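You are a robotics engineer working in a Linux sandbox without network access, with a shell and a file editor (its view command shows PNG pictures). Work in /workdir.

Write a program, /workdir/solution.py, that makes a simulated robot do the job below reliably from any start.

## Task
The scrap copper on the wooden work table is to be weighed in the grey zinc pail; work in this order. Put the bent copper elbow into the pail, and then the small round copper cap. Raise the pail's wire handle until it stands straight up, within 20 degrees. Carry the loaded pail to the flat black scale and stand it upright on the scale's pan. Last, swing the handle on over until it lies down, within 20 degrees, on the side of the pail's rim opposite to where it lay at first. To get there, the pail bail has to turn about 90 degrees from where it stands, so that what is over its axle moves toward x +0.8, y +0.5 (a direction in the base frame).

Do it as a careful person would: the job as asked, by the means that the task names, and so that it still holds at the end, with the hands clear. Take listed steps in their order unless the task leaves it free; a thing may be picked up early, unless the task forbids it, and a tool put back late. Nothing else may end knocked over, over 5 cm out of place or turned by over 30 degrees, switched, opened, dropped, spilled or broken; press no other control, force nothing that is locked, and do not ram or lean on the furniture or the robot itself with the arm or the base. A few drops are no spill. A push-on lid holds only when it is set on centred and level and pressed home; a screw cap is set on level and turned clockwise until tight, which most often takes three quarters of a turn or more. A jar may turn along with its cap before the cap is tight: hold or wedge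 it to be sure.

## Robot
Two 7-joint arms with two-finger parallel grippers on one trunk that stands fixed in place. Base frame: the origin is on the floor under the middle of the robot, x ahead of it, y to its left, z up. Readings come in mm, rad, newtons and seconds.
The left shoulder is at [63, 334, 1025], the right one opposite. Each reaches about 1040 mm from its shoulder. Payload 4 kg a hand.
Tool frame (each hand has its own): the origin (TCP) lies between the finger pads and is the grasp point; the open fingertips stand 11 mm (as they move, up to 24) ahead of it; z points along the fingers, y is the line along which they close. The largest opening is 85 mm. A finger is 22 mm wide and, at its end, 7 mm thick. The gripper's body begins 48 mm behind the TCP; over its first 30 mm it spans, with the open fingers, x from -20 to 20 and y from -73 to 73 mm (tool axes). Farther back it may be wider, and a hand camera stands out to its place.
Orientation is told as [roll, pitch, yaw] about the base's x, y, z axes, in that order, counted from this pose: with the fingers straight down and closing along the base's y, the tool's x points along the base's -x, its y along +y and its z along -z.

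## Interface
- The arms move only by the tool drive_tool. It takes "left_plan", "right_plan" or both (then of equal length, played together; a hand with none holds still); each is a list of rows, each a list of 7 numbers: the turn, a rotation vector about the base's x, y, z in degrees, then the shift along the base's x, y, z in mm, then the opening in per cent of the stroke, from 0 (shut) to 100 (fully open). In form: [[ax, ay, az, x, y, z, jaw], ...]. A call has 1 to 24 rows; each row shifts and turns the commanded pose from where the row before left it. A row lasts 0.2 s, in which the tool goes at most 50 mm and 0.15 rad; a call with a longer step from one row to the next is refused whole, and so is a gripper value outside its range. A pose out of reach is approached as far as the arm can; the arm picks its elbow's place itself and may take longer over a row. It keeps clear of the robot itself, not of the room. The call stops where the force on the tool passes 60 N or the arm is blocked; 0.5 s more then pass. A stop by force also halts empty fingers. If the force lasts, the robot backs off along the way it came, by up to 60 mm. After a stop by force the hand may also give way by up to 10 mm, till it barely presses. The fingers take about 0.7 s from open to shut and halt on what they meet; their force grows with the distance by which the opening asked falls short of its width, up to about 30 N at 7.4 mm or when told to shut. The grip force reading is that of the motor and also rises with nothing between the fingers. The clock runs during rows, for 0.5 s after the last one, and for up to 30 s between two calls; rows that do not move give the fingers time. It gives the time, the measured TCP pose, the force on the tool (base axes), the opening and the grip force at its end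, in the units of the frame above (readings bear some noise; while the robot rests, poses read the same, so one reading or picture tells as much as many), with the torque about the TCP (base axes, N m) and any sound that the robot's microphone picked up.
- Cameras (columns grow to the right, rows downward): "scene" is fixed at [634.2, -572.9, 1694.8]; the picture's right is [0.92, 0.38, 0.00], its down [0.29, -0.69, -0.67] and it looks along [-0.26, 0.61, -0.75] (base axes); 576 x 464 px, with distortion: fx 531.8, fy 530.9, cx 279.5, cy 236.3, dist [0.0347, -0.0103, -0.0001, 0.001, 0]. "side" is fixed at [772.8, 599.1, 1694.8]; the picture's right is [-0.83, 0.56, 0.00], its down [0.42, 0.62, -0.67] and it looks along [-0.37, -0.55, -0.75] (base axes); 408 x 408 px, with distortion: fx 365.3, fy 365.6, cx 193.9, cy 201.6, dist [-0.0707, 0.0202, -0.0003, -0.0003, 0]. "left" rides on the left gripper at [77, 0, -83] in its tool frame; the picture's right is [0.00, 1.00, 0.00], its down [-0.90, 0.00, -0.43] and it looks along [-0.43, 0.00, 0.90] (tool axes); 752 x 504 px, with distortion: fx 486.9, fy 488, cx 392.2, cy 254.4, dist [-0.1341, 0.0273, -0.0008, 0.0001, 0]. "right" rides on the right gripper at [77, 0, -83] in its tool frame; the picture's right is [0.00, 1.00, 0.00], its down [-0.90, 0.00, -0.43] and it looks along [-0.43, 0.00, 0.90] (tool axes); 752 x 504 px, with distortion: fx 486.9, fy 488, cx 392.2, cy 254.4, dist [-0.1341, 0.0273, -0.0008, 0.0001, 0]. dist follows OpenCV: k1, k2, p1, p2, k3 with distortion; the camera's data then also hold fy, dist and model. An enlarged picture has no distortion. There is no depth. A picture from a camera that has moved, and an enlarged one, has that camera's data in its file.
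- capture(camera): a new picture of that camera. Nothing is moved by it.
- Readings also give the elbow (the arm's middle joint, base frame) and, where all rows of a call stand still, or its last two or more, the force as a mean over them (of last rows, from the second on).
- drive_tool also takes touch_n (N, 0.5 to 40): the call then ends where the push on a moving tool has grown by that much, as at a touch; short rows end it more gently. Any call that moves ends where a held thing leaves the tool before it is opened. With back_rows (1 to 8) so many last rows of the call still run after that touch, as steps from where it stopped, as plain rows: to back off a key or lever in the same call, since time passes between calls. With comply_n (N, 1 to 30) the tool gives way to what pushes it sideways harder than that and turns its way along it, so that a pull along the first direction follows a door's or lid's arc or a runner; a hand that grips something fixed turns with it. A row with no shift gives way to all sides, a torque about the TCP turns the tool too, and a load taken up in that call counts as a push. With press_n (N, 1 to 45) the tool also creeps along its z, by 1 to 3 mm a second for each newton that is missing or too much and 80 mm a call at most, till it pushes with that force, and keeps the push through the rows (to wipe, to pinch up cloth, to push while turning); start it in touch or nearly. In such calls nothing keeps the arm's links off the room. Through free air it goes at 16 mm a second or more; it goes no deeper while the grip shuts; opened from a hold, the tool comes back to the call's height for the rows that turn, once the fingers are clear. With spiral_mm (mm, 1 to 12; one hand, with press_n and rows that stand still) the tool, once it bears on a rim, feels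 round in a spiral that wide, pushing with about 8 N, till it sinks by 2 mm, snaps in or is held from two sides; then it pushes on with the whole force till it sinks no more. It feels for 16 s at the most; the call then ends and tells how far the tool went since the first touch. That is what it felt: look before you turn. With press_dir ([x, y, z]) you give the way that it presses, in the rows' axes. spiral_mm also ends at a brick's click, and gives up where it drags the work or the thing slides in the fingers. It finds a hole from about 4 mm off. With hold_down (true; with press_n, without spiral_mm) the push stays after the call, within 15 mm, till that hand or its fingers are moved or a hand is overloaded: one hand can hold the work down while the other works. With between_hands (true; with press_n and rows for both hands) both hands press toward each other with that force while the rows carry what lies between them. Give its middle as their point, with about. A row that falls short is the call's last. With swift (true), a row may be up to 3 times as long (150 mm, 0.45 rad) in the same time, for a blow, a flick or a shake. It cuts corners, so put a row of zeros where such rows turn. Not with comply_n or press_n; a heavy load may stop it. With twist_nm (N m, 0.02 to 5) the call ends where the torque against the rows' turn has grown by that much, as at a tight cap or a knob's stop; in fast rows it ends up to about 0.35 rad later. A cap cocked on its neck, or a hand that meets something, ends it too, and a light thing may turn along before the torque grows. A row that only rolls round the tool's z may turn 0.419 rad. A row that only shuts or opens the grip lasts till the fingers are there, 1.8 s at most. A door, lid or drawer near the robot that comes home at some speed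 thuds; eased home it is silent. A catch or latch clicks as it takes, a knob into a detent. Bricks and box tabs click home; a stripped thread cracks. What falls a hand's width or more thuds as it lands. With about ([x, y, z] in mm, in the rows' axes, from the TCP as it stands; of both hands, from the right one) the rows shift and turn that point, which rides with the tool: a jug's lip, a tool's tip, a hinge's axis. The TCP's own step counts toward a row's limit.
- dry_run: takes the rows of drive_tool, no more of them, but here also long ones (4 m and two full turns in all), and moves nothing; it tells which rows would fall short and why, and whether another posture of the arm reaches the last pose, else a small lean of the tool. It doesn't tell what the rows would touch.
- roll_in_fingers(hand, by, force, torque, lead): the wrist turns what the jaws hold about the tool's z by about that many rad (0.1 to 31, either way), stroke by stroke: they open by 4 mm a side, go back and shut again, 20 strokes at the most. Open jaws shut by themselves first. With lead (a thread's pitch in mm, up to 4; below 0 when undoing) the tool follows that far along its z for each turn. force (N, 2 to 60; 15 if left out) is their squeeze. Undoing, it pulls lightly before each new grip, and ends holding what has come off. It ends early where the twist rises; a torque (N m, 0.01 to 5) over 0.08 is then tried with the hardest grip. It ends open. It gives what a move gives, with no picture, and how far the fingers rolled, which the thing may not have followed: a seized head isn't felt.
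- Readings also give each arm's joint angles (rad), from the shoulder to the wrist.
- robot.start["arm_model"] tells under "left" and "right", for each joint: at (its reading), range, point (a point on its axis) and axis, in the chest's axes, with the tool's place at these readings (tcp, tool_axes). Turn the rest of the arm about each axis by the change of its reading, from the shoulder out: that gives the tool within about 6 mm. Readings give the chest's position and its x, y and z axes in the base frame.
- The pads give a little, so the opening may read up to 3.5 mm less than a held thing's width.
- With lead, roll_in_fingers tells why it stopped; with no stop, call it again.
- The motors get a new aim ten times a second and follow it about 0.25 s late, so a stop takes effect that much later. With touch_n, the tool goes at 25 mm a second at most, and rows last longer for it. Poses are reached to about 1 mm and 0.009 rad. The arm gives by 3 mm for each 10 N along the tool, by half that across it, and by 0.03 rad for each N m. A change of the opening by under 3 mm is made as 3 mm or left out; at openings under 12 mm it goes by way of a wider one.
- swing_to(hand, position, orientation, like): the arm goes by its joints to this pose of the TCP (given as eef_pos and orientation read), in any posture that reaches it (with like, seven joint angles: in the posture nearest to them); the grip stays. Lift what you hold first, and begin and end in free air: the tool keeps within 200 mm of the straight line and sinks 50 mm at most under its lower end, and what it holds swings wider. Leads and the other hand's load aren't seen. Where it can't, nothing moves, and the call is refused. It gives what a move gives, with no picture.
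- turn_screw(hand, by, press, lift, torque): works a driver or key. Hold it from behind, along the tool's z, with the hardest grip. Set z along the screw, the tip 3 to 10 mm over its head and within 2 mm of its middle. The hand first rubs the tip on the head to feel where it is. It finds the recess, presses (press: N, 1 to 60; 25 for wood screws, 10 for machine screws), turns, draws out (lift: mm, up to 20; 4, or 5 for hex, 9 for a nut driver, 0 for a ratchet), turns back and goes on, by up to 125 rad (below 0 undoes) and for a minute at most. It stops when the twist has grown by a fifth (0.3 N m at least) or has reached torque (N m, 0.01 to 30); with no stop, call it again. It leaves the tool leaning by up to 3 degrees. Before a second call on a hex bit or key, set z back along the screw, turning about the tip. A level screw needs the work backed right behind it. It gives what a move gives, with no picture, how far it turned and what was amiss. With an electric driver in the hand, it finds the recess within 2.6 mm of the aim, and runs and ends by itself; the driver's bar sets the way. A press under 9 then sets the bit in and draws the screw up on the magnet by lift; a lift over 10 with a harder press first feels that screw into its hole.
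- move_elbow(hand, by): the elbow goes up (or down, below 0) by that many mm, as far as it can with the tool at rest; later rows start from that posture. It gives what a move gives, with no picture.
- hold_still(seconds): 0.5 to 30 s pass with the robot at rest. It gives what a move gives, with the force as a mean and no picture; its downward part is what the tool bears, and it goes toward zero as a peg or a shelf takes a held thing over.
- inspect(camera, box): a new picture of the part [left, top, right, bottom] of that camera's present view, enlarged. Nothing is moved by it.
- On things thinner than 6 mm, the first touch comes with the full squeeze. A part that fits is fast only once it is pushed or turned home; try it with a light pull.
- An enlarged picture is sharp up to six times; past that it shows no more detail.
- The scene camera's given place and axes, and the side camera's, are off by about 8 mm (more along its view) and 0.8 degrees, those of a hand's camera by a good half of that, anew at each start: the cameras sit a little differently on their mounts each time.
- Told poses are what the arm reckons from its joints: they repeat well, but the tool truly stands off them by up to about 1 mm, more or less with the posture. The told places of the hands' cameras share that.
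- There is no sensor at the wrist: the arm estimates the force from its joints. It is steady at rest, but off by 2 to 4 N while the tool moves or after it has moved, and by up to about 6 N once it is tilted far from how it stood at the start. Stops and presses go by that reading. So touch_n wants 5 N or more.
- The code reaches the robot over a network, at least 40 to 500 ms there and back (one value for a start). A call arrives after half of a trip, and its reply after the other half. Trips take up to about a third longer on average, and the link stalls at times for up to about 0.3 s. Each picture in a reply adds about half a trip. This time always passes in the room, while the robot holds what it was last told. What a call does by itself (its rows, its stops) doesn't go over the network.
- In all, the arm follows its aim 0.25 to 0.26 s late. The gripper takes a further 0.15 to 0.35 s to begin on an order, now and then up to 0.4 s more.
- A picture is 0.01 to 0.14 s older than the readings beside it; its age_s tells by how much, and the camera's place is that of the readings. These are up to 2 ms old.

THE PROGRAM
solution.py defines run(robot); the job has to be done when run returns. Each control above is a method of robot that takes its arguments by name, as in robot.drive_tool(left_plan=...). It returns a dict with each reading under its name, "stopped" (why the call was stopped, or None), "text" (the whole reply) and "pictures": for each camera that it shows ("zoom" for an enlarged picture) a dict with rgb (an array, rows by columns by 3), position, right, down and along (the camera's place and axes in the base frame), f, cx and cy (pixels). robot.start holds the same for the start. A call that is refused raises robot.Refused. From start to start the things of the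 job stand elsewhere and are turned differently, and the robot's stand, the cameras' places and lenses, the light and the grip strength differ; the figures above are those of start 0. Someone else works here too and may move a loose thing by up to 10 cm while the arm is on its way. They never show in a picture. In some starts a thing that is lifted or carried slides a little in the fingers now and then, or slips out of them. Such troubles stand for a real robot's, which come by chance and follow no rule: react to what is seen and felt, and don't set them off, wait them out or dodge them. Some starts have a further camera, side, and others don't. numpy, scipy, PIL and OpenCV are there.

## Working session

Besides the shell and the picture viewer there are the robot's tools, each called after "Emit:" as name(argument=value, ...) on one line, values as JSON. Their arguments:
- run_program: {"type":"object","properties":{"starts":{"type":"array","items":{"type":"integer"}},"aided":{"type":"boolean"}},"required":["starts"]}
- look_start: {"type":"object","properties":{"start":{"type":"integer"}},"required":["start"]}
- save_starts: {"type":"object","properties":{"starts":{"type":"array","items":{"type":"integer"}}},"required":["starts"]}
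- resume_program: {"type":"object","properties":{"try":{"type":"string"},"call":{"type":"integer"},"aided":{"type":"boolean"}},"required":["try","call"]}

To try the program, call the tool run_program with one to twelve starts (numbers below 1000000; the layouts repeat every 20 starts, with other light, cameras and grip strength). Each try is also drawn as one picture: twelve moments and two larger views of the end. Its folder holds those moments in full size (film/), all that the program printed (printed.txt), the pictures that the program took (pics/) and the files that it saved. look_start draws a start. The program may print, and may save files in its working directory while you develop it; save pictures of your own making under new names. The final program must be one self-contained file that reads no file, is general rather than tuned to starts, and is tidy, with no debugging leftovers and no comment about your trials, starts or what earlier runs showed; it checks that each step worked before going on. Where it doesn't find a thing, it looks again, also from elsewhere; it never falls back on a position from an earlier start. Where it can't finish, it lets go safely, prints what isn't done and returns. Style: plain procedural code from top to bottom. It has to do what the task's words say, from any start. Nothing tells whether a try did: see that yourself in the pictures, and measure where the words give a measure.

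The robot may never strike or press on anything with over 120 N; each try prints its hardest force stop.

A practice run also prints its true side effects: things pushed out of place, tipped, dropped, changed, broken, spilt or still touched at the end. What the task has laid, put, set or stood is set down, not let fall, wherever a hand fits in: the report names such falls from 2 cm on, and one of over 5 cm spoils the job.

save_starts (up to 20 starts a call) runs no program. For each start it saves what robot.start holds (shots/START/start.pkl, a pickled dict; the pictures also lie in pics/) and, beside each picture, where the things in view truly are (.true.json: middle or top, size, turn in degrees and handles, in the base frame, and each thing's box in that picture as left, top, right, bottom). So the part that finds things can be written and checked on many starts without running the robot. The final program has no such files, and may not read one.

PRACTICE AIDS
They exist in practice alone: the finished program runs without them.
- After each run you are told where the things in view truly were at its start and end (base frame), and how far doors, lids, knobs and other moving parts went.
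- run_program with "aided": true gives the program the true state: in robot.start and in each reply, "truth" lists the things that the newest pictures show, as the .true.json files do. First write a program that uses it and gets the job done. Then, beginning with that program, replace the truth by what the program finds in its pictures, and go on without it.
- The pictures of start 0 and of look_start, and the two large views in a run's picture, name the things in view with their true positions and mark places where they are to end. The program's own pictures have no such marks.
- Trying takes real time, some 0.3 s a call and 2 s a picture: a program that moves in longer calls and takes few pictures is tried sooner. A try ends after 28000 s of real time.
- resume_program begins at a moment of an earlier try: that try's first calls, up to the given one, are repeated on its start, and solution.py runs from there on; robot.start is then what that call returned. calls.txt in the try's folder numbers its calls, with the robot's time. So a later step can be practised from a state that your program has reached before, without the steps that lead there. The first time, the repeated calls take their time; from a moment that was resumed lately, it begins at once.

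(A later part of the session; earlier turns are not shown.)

Emit:
run_program(starts=[103,105,106,107,109,113,118,100,104,115])

```text
start 103: the program ran to its end; ended at 232 s after 110 calls; force stops 0; side effects: none; picture: runs/028_start103/film.png
truly, at the start (base frame, mm): copper elbow middle [477.0, 265.0, 869.0], turned -159.0 degrees; zinc pail middle [698.0, -140.0, 930.0], turned -80.0 degrees; pipe cap middle [458.0, 131.0, 867.0], turned 58.0 degrees; pail bail middle [758.0, -130.0, 986.0], turned to -0.0 degrees (shut 0.0, open 180.0); kitchen scale pan top [638.0, 70.0, 878.0], turned -90.0 degrees; kitchen scale tare button middle [534.0, 15.0, 879.0], slid to -0.0 (shut 0.0, open 2.0); kitchen scale middle [620.0, 70.0, 869.0], turned -90.0 degrees
truly, at the end (base frame, mm): copper elbow middle [651.0, 99.0, 891.0], turned -108.0 degrees; zinc pail middle [644.0, 69.0, 948.0], turned -80.0 degrees; pipe cap middle [672.0, 57.0, 889.0], turned 8.0 degrees; pail bail middle [584.0, 58.0, 1004.0], turned to 180.0 degrees (shut 0.0, open 180.0); kitchen scale pan top [638.0, 70.0, 878.0], turned -90.0 degrees; spin dryer lid middle [780.0, 470.0, 1207.0], turned to -0.0 degrees (shut 0.0, open 95.0); main water valve middle [826.0, -350.0, 1160.0], turned to 90.0 degrees (shut 0.0, open 90.0); filter flush valve middle [826.0, -154.0, 1210.0], turned to 0.0 degrees (shut 0.0, open 90.0); spin button middle [631.0, 430.0, 948.0], slid to -0.0 (shut 0.0, open 3.0)
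truly, parts that move: pail bail turns from 0 (shut) to 180 (open) degrees: -0 at the start, -0 to 180 on the way, 180 at the end; kitchen scale tare button slides from 0 (shut) to 2 (open) mm: -0 at the start, -0 to -0 on the way, -0 at the end; spin dryer lid turns from 0 (shut) to 95 (open) degrees: -0 at the start, -0 to -0 on the way, -0 at the end; spin button slides from 0 (shut) to 3 (open) mm: -0 at the start, -0 to -0 on the way, -0 at the end; filter flush valve turns from 0 (shut) to 90 (open) degrees: 0 at the start, 0 to 0 on the way, 0 at the end; main water valve turns from 0 (shut) to 90 (open) degrees: 90 at the start, 90 to 90 on the way, 90 at the end; tester switch slides from 0 (shut) to 12 (open) mm: 0 at the start, 0 to 0 on the way, 0 at the end; pump motor fan turns from 0 (shut) to 360 (open) degrees: 0 at the start, 0 to 0 on the way, 0 at the end
Done: the copper is in the pail on the scale, and the handle is laid over.

start 105: the program ran to its end; ended at 264 s after 109 calls; force stops 0; side effects: none; picture: runs/028_start105/film.png
truly, at the start (base frame, mm): copper elbow middle [473.0, -80.0, 869.0], turned -62.0 degrees; zinc pail middle [636.0, -243.0, 930.0], turned -95.0 degrees; pipe cap middle [566.0, 325.0, 867.0], turned -106.0 degrees; pail bail middle [697.0, -248.0, 986.0], turned to -0.0 degrees (shut 0.0, open 180.0); kitchen scale pan top [638.0, -30.0, 878.0], turned -90.0 degrees; kitchen scale tare button middle [534.0, -85.0, 879.0], slid to -0.0 (shut 0.0, open 2.0); thread tape middle [510.0, 280.0, 867.0], turned 6.0 degrees
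truly, at the end (base frame, mm): copper elbow middle [649.0, -2.0, 891.0], turned -14.0 degrees; zinc pail middle [639.0, -30.0, 948.0], turned -96.0 degrees; pipe cap middle [657.0, -54.0, 889.0], turned 162.0 degrees; pail bail middle [578.0, -24.0, 1004.0], turned to 180.0 degrees (shut 0.0, open 180.0); kitchen scale pan top [638.0, -30.0, 878.0], turned -90.0 degrees; spin dryer lid middle [779.0, 370.0, 1207.0], turned to -0.0 degrees (shut 0.0, open 95.0); filter flush valve middle [826.0, -254.0, 1210.0], turned to 0.0 degrees (shut 0.0, open 90.0); main water valve middle [826.0, -450.0, 1160.0], turned to 90.0 degrees (shut 0.0, open 90.0); spin button middle [630.0, 330.0, 948.0], slid to -0.0 (shut 0.0, open 3.0)
truly, parts that move: pail bail turns from 0 (shut) to 180 (open) degrees: -0 at the start, -0 to 180 on the way, 180 at the end; kitchen scale tare button slides from 0 (shut) to 2 (open) mm: -0 at the start, -0 to -0 on the way, -0 at the end; spin dryer lid turns from 0 (shut) to 95 (open) degrees: -0 at the start, -0 to -0 on the way, -0 at the end; spin button slides from 0 (shut) to 3 (open) mm: -0 at the start, -0 to -0 on the way, -0 at the end; filter flush valve turns from 0 (shut) to 90 (open) degrees: 0 at the start, 0 to 0 on the way, 0 at the end; main water valve turns from 0 (shut) to 90 (open) degrees: 90 at the start, 90 to 90 on the way, 90 at the end; dehumidifier switch turns from 0 (shut) to 50 (open) degrees: -0 at the start, -0 to -0 on the way, -0 at the end; tester switch slides from 0 (shut) to 12 (open) mm: 0 at the start, 0 to 0 on the way, 0 at the end
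Done: the copper is in the pail on the scale, and the handle is laid over.

start 106: the program ran to its end; ended at 260 s after 109 calls; force stops 0; side effects: none; picture: runs/028_start106/film.png
truly, at the start (base frame, mm): copper elbow middle [472.0, 399.0, 869.0], turned -61.0 degrees; zinc pail middle [631.0, -257.0, 930.0], turned -71.0 degrees; pipe cap middle [598.0, 162.0, 867.0], turned -92.0 degrees; pail bail middle [688.0, -237.0, 986.0], turned to -0.0 degrees (shut 0.0, open 180.0); kitchen scale pan top [638.0, 20.0, 878.0], turned -90.0 degrees; kitchen scale tare button middle [534.0, -35.0, 879.0], slid to -0.0 (shut 0.0, open 2.0); thread tape middle [510.0, 330.0, 867.0], turned 6.0 degrees; kitchen scale middle [620.0, 20.0, 869.0], turned -90.0 degrees
truly, at the end (base frame, mm): copper elbow middle [653.0, 47.0, 891.0], turned -21.0 degrees; zinc pail middle [642.0, 17.0, 948.0], turned -71.0 degrees; pipe cap middle [663.0, -9.0, 889.0], turned -175.0 degrees; pail bail middle [585.0, -3.0, 1004.0], turned to 180.0 degrees (shut 0.0, open 180.0); kitchen scale pan top [638.0, 20.0, 878.0], turned -90.0 degrees; spin dryer lid middle [780.0, 420.0, 1207.0], turned to -0.0 degrees (shut 0.0, open 95.0); main water valve middle [826.0, -400.0, 1160.0], turned to 90.0 degrees (shut 0.0, open 90.0); filter flush valve middle [826.0, -204.0, 1210.0], turned to 0.0 degrees (shut 0.0, open 90.0); spin button middle [631.0, 380.0, 948.0], slid to -0.0 (shut 0.0, open 3.0)
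truly, parts that move: pail bail turns from 0 (shut) to 180 (open) degrees: -0 at the start, -0 to 180 on the way, 180 at the end; kitchen scale tare button slides from 0 (shut) to 2 (open) mm: -0 at the start, -0 to -0 on the way, -0 at the end; spin dryer lid turns from 0 (shut) to 95 (open) degrees: -0 at the start, -0 to -0 on the way, -0 at the end; spin button slides from 0 (shut) to 3 (open) mm: -0 at the start, -0 to -0 on the way, -0 at the end; filter flush valve turns from 0 (shut) to 90 (open) degrees: 0 at the start, 0 to 0 on the way, 0 at the end; main water valve turns from 0 (shut) to 90 (open) degrees: 90 at the start, 90 to 90 on the way, 90 at the end; pump motor fan turns from 0 (shut) to 360 (open) degrees: 0 at the start, 0 to 0 on the way, 0 at the end; tester switch slides from 0 (shut) to 12 (open) mm: 0 at the start, 0 to 0 on the way, 0 at the end
Done: the copper is in the pail on the scale, and the handle is laid over.

start 107: the program ran to its end; ended at 215 s after 106 calls; force stops 0; side effects: none; picture: runs/028_start107/film.png
truly, at the start (base frame, mm): copper elbow middle [585.0, 194.0, 869.0], turned 49.0 degrees; zinc pail middle [683.0, -237.0, 930.0], turned 73.0 degrees; pipe cap middle [595.0, 375.0, 867.0], turned -78.0 degrees; pail bail middle [625.0, -219.0, 986.0], turned to -0.0 degrees (shut 0.0, open 180.0); kitchen scale pan top [638.0, 20.0, 878.0], turned -90.0 degrees; kitchen scale tare button middle [534.0, -35.0, 879.0], slid to -0.0 (shut 0.0, open 2.0); kitchen scale middle [620.0, 20.0, 869.0], turned -90.0 degrees; thread tape middle [510.0, 330.0, 867.0], turned 6.0 degrees; filter flush valve middle [826.0, -204.0, 1210.0], turned to 0.0 degrees (shut 0.0, open 90.0)
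truly, at the end (base frame, mm): copper elbow middle [649.0, 42.0, 891.0], turned 67.0 degrees; zinc pail middle [639.0, 21.0, 948.0], turned 72.0 degrees; pipe cap middle [658.0, -4.0, 889.0], turned -175.0 degrees; pail bail middle [698.0, 3.0, 1004.0], turned to 180.0 degrees (shut 0.0, open 180.0); kitchen scale pan top [638.0, 20.0, 878.0], turned -90.0 degrees; spin dryer lid middle [780.0, 420.0, 1207.0], turned to -0.0 degrees (shut 0.0, open 95.0); main water valve middle [826.0, -400.0, 1160.0], turned to 90.0 degrees (shut 0.0, open 90.0); filter flush valve middle [826.0, -204.0, 1210.0], turned to 0.0 degrees (shut 0.0, open 90.0); spin button middle [631.0, 380.0, 948.0], slid to -0.0 (shut 0.0, open 3.0)
truly, parts that move: pail bail turns from 0 (shut) to 180 (open) degrees: -0 at the start, -0 to 180 on the way, 180 at the end; kitchen scale tare button slides from 0 (shut) to 2 (open) mm: -0 at the start, -0 to -0 on the way, -0 at the end; filter flush valve turns from 0 (shut) to 90 (open) degrees: 0 at the start, 0 to 0 on the way, 0 at the end; spin dryer lid turns from 0 (shut) to 95 (open) degrees: -0 at the start, -0 to -0 on the way, -0 at the end; spin button slides from 0 (shut) to 3 (open) mm: -0 at the start, -0 to -0 on the way, -0 at the end; main water valve turns from 0 (shut) to 90 (open) degrees: 90 at the start, 90 to 90 on the way, 90 at the end; tester switch slides from 0 (shut) to 12 (open) mm: 0 at the start, 0 to 0 on the way, 0 at the end; pump motor fan turns from 0 (shut) to 360 (open) degrees: 0 at the start, 0 to 0 on the way, 0 at the end
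Done: the copper is in the pail on the scale, and the handle is laid over.

start 109: the program ran to its end; ended at 231 s after 110 calls; force stops 0; side effects: none; picture: runs/028_start109/film.png
truly, at the start (base frame, mm): copper elbow middle [572.0, 360.0, 869.0], turned 114.0 degrees; zinc pail middle [561.0, -202.0, 930.0], turned -102.0 degrees; pipe cap middle [537.0, 159.0, 867.0], turned 135.0 degrees; pail bail middle [620.0, -215.0, 986.0], turned to -0.0 degrees (shut 0.0, open 180.0); kitchen scale pan top [638.0, 20.0, 878.0], turned -90.0 degrees; kitchen scale tare button middle [534.0, -35.0, 879.0], slid to -0.0 (shut 0.0, open 2.0); thread tape middle [510.0, 330.0, 867.0], turned 6.0 degrees; kitchen scale middle [620.0, 20.0, 869.0], turned -90.0 degrees
truly, at the end (base frame, mm): copper elbow middle [643.0, 40.0, 891.0], turned 167.0 degrees; zinc pail middle [637.0, 21.0, 948.0], turned -103.0 degrees; pipe cap middle [658.0, 0.0, 889.0], turned 55.0 degrees; pail bail middle [578.0, 35.0, 1004.0], turned to 180.0 degrees (shut 0.0, open 180.0); kitchen scale pan top [638.0, 20.0, 878.0], turned -90.0 degrees; spin dryer lid middle [780.0, 420.0, 1207.0], turned to -0.0 degrees (shut 0.0, open 95.0); main water valve middle [826.0, -400.0, 1160.0], turned to 90.0 degrees (shut 0.0, open 90.0); filter flush valve middle [826.0, -204.0, 1210.0], turned to 0.0 degrees (shut 0.0, open 90.0); spin button middle [631.0, 380.0, 948.0], slid to -0.0 (shut 0.0, open 3.0)
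truly, parts that move: pail bail turns from 0 (shut) to 180 (open) degrees: -0 at the start, -0 to 180 on the way, 180 at the end; kitchen scale tare button slides from 0 (shut) to 2 (open) mm: -0 at the start, -0 to -0 on the way, -0 at the end; spin dryer lid turns from 0 (shut) to 95 (open) degrees: -0 at the start, -0 to -0 on the way, -0 at the end; filter flush valve turns from 0 (shut) to 90 (open) degrees: 0 at the start, 0 to 0 on the way, 0 at the end; main water valve turns from 0 (shut) to 90 (open) degrees: 90 at the start, 90 to 90 on the way, 90 at the end; spin button slides from 0 (shut) to 3 (open) mm: -0 at the start, -0 to -0 on the way, -0 at the end; tester switch slides from 0 (shut) to 12 (open) mm: 0 at the start, 0 to 0 on the way, 0 at the end; pump motor fan turns from 0 (shut) to 360 (open) degrees: 0 at the start, 0 to 0 on the way, 0 at the end
Done: the copper is in the pail on the scale, and the handle is laid over.

start 113: the program ran to its end; ended at 214 s after 105 calls; force stops 0; side effects: none; picture: runs/028_start113/film.png
truly, at the start (base frame, mm): copper elbow middle [578.0, 233.0, 869.0], turned -16.0 degrees; zinc pail middle [600.0, -187.0, 930.0], turned 88.0 degrees; pipe cap middle [554.0, 138.0, 867.0], turned 174.0 degrees; pail bail middle [539.0, -185.0, 986.0], turned to -0.0 degrees (shut 0.0, open 180.0); kitchen scale pan top [638.0, 20.0, 878.0], turned -90.0 degrees; kitchen scale tare button middle [534.0, -35.0, 879.0], slid to -0.0 (shut 0.0, open 2.0); kitchen scale middle [620.0, 20.0, 869.0], turned -90.0 degrees; thread tape middle [510.0, 330.0, 867.0], turned 6.0 degrees
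truly, at the end (base frame, mm): copper elbow middle [642.0, 53.0, 891.0], turned -10.0 degrees; zinc pail middle [638.0, 21.0, 948.0], turned 87.0 degrees; pipe cap middle [661.0, -3.0, 889.0], turned 79.0 degrees; pail bail middle [699.0, 17.0, 1004.0], turned to 180.0 degrees (shut 0.0, open 180.0); kitchen scale pan top [638.0, 20.0, 878.0], turned -90.0 degrees; spin dryer lid middle [780.0, 420.0, 1207.0], turned to -0.0 degrees (shut 0.0, open 95.0); main water valve middle [826.0, -400.0, 1160.0], turned to 90.0 degrees (shut 0.0, open 90.0); filter flush valve middle [826.0, -204.0, 1210.0], turned to 0.0 degrees (shut 0.0, open 90.0); spin button middle [631.0, 380.0, 948.0], slid to -0.0 (shut 0.0, open 3.0)
truly, parts that move: pail bail turns from 0 (shut) to 180 (open) degrees: -0 at the start, -0 to 180 on the way, 180 at the end; kitchen scale tare button slides from 0 (shut) to 2 (open) mm: -0 at the start, -0 to -0 on the way, -0 at the end; spin dryer lid turns from 0 (shut) to 95 (open) degrees: -0 at the start, -0 to -0 on the way, -0 at the end; spin button slides from 0 (shut) to 3 (open) mm: -0 at the start, -0 to -0 on the way, -0 at the end; filter flush valve turns from 0 (shut) to 90 (open) degrees: 0 at the start, 0 to 0 on the way, 0 at the end; main water valve turns from 0 (shut) to 90 (open) degrees: 90 at the start, 90 to 90 on the way, 90 at the end; tester switch slides from 0 (shut) to 12 (open) mm: 0 at the start, 0 to 0 on the way, 0 at the end; pump motor fan turns from 0 (shut) to 360 (open) degrees: 0 at the start, 0 to 0 on the way, 0 at the end
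Done: the copper is in the pail on the scale, and the handle is laid over.

start 118: the program ran to its end; ended at 209 s after 106 calls; force stops 0; side effects: none; picture: runs/028_start118/film.png
truly, at the start (base frame, mm): copper elbow middle [537.0, 251.0, 869.0], turned -45.0 degrees; zinc pail middle [662.0, -215.0, 930.0], turned 73.0 degrees; pipe cap middle [647.0, 348.0, 867.0], turned -31.0 degrees; pail bail middle [604.0, -198.0, 986.0], turned to -0.0 degrees (shut 0.0, open 180.0); kitchen scale pan top [688.0, 20.0, 878.0], turned -90.0 degrees; kitchen scale tare button middle [584.0, -35.0, 879.0], slid to -0.0 (shut 0.0, open 2.0); kitchen scale middle [670.0, 20.0, 869.0], turned -90.0 degrees
truly, at the end (base frame, mm): copper elbow middle [694.0, 54.0, 891.0], turned -1.0 degrees; zinc pail middle [690.0, 21.0, 948.0], turned 73.0 degrees; pipe cap middle [715.0, 5.0, 889.0], turned -101.0 degrees; pail bail middle [749.0, 4.0, 1004.0], turned to 180.0 degrees (shut 0.0, open 180.0); kitchen scale pan top [688.0, 20.0, 878.0], turned -90.0 degrees; spin dryer lid middle [830.0, 420.0, 1207.0], turned to -0.0 degrees (shut 0.0, open 95.0); main water valve middle [876.0, -400.0, 1160.0], turned to 90.0 degrees (shut 0.0, open 90.0); filter flush valve middle [876.0, -204.0, 1210.0], turned to 0.0 degrees (shut 0.0, open 90.0); spin button middle [681.0, 380.0, 948.0], slid to -0.0 (shut 0.0, open 3.0)
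truly, parts that move: pail bail turns from 0 (shut) to 180 (open) degrees: -0 at the start, -0 to 180 on the way, 180 at the end; kitchen scale tare button slides from 0 (shut) to 2 (open) mm: -0 at the start, -0 to -0 on the way, -0 at the end; spin dryer lid turns from 0 (shut) to 95 (open) degrees: -0 at the start, -0 to -0 on the way, -0 at the end; spin button slides from 0 (shut) to 3 (open) mm: -0 at the start, -0 to -0 on the way, -0 at the end; main water valve turns from 0 (shut) to 90 (open) degrees: 90 at the start, 90 to 90 on the way, 90 at the end; filter flush valve turns from 0 (shut) to 90 (open) degrees: 0 at the start, 0 to 0 on the way, 0 at the end; pump motor fan turns from 0 (shut) to 360 (open) degrees: 0 at the start, 0 to 0 on the way, 0 at the end; tester switch slides from 0 (shut) to 12 (open) mm: 0 at the start, 0 to 0 on the way, 0 at the end
Done: the copper is in the pail on the scale, and the handle is laid over.

start 100: the program ran to its end; ended at 217 s after 108 calls; force stops 0; side effects: none; picture: runs/028_start100/film.png
truly, at the start (base frame, mm): copper elbow middle [466.0, 270.0, 869.0], turned 144.0 degrees; zinc pail middle [579.0, -210.0, 930.0], turned 122.0 degrees; pipe cap middle [548.0, 402.0, 867.0], turned 22.0 degrees; pail bail middle [527.0, -243.0, 986.0], turned to -0.0 degrees (shut 0.0, open 180.0); kitchen scale pan top [638.0, 20.0, 878.0], turned -90.0 degrees; kitchen scale tare button middle [534.0, -35.0, 879.0], slid to -0.0 (shut 0.0, open 2.0); kitchen scale middle [620.0, 20.0, 869.0], turned -90.0 degrees; thread tape middle [510.0, 330.0, 867.0], turned 6.0 degrees
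truly, at the end (base frame, mm): copper elbow middle [647.0, 41.0, 891.0], turned 167.0 degrees; zinc pail middle [640.0, 22.0, 948.0], turned 122.0 degrees; pipe cap middle [661.0, -2.0, 889.0], turned -69.0 degrees; pail bail middle [691.0, 54.0, 1004.0], turned to 180.0 degrees (shut 0.0, open 180.0); kitchen scale pan top [638.0, 20.0, 878.0], turned -90.0 degrees; spin dryer lid middle [780.0, 420.0, 1207.0], turned to -0.0 degrees (shut 0.0, open 95.0); main water valve middle [826.0, -400.0, 1160.0], turned to 90.0 degrees (shut 0.0, open 90.0); filter flush valve middle [826.0, -204.0, 1210.0], turned to 0.0 degrees (shut 0.0, open 90.0); spin button middle [631.0, 380.0, 948.0], slid to -0.0 (shut 0.0, open 3.0)
truly, parts that move: pail bail turns from 0 (shut) to 180 (open) degrees: -0 at the start, -0 to 180 on the way, 180 at the end; kitchen scale tare button slides from 0 (shut) to 2 (open) mm: -0 at the start, -0 to -0 on the way, -0 at the end; spin dryer lid turns from 0 (shut) to 95 (open) degrees: -0 at the start, -0 to -0 on the way, -0 at the end; spin button slides from 0 (shut) to 3 (open) mm: -0 at the start, -0 to -0 on the way, -0 at the end; filter flush valve turns from 0 (shut) to 90 (open) degrees: 0 at the start, 0 to 0 on the way, 0 at the end; main water valve turns from 0 (shut) to 90 (open) degrees: 90 at the start, 90 to 90 on the way, 90 at the end; pump motor fan turns from 0 (shut) to 360 (open) degrees: 0 at the start, 0 to 0 on the way, 0 at the end; tester switch slides from 0 (shut) to 12 (open) mm: 0 at the start, 0 to 0 on the way, 0 at the end
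Done: the copper is in the pail on the scale, and the handle is laid over.

start 104: the program ran to its end; ended at 244 s after 112 calls; force stops 0; side effects: none; picture: runs/028_start104/film.png
truly, at the start (base frame, mm): copper elbow middle [463.0, 395.0, 869.0], turned -3.0 degrees; zinc pail middle [685.0, -200.0, 930.0], turned 120.0 degrees; pipe cap middle [461.0, 281.0, 867.0], turned -67.0 degrees; pail bail middle [632.0, -231.0, 986.0], turned to -0.0 degrees (shut 0.0, open 180.0); kitchen scale pan top [638.0, 20.0, 878.0], turned -90.0 degrees; kitchen scale tare button middle [534.0, -35.0, 879.0], slid to -0.0 (shut 0.0, open 2.0); thread tape middle [510.0, 330.0, 867.0], turned 6.0 degrees; kitchen scale middle [620.0, 20.0, 869.0], turned -90.0 degrees; spin button middle [631.0, 380.0, 948.0], slid to -0.0 (shut 0.0, open 3.0)
truly, at the end (base frame, mm): copper elbow middle [649.0, 55.0, 891.0], turned -13.0 degrees; zinc pail middle [641.0, 21.0, 948.0], turned 121.0 degrees; pipe cap middle [664.0, -5.0, 889.0], turned -114.0 degrees; pail bail middle [694.0, 52.0, 1004.0], turned to 180.0 degrees (shut 0.0, open 180.0); kitchen scale pan top [638.0, 20.0, 878.0], turned -90.0 degrees; spin dryer lid middle [780.0, 420.0, 1207.0], turned to -0.0 degrees (shut 0.0, open 95.0); main water valve middle [826.0, -400.0, 1160.0], turned to 90.0 degrees (shut 0.0, open 90.0); filter flush valve middle [826.0, -204.0, 1210.0], turned to 0.0 degrees (shut 0.0, open 90.0); spin button middle [631.0, 380.0, 948.0], slid to -0.0 (shut 0.0, open 3.0)
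truly, parts that move: pail bail turns from 0 (shut) to 180 (open) degrees: -0 at the start, -0 to 180 on the way, 180 at the end; kitchen scale tare button slides from 0 (shut) to 2 (open) mm: -0 at the start, -0 to -0 on the way, -0 at the end; spin button slides from 0 (shut) to 3 (open) mm: -0 at the start, -0 to -0 on the way, -0 at the end; spin dryer lid turns from 0 (shut) to 95 (open) degrees: -0 at the start, -0 to -0 on the way, -0 at the end; filter flush valve turns from 0 (shut) to 90 (open) degrees: 0 at the start, 0 to 0 on the way, 0 at the end; main water valve turns from 0 (shut) to 90 (open) degrees: 90 at the start, 90 to 90 on the way, 90 at the end; tester switch slides from 0 (shut) to 12 (open) mm: 0 at the start, 0 to 0 on the way, 0 at the end; dehumidifier switch turns from 0 (shut) to 50 (open) degrees: -0 at the start, -0 to -0 on the way, -0 at the end
Done: the copper is in the pail on the scale, and the handle is laid over.

start 115: the program ran to its end; ended at 218 s after 107 calls; force stops 0; side effects: none; picture: runs/028_start115/film.png
truly, at the start (base frame, mm): copper elbow middle [528.0, 239.0, 869.0], turned -119.0 degrees; zinc pail middle [703.0, -208.0, 930.0], turned 118.0 degrees; pipe cap middle [470.0, 34.0, 867.0], turned 3.0 degrees; pail bail middle [649.0, -236.0, 986.0], turned to -0.0 degrees (shut 0.0, open 180.0); kitchen scale pan top [638.0, 20.0, 878.0], turned -90.0 degrees; kitchen scale tare button middle [534.0, -35.0, 879.0], slid to -0.0 (shut 0.0, open 2.0); thread tape middle [510.0, 330.0, 867.0], turned 6.0 degrees; kitchen scale middle [620.0, 20.0, 869.0], turned -90.0 degrees
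truly, at the end (base frame, mm): copper elbow middle [654.0, 52.0, 891.0], turned -110.0 degrees; zinc pail middle [641.0, 21.0, 948.0], turned 118.0 degrees; pipe cap middle [662.0, -2.0, 889.0], turned -79.0 degrees; pail bail middle [695.0, 50.0, 1004.0], turned to 180.0 degrees (shut 0.0, open 180.0); kitchen scale pan top [638.0, 20.0, 878.0], turned -90.0 degrees; spin dryer lid middle [779.0, 420.0, 1207.0], turned to -0.0 degrees (shut 0.0, open 95.0); main water valve middle [826.0, -400.0, 1160.0], turned to 90.0 degrees (shut 0.0, open 90.0); filter flush valve middle [826.0, -204.0, 1210.0], turned to 0.0 degrees (shut 0.0, open 90.0); spin button middle [630.0, 380.0, 948.0], slid to -0.0 (shut 0.0, open 3.0)
truly, parts that move: pail bail turns from 0 (shut) to 180 (open) degrees: -0 at the start, -0 to 180 on the way, 180 at the end; kitchen scale tare button slides from 0 (shut) to 2 (open) mm: -0 at the start, -0 to -0 on the way, -0 at the end; spin dryer lid turns from 0 (shut) to 95 (open) degrees: -0 at the start, -0 to -0 on the way, -0 at the end; spin button slides from 0 (shut) to 3 (open) mm: -0 at the start, -0 to -0 on the way, -0 at the end; filter flush valve turns from 0 (shut) to 90 (open) degrees: 0 at the start, 0 to 0 on the way, 0 at the end; main water valve turns from 0 (shut) to 90 (open) degrees: 90 at the start, 90 to 90 on the way, 90 at the end; tester switch slides from 0 (shut) to 12 (open) mm: 0 at the start, 0 to 0 on the way, 0 at the end; pump motor fan turns from 0 (shut) to 360 (open) degrees: 0 at the start, 0 to 0 on the way, 0 at the end
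Done: the copper is in the pail on the scale, and the handle is laid over.
```

```bash
cd /workdir && cat parts/*.py | diff - solution.py && echo same && wc -l solution.py && md5sum solution.py
```

```text
same
1229 solution.py
992bb4f1342d55c3a7b872a1a156da3d  solution.py
```

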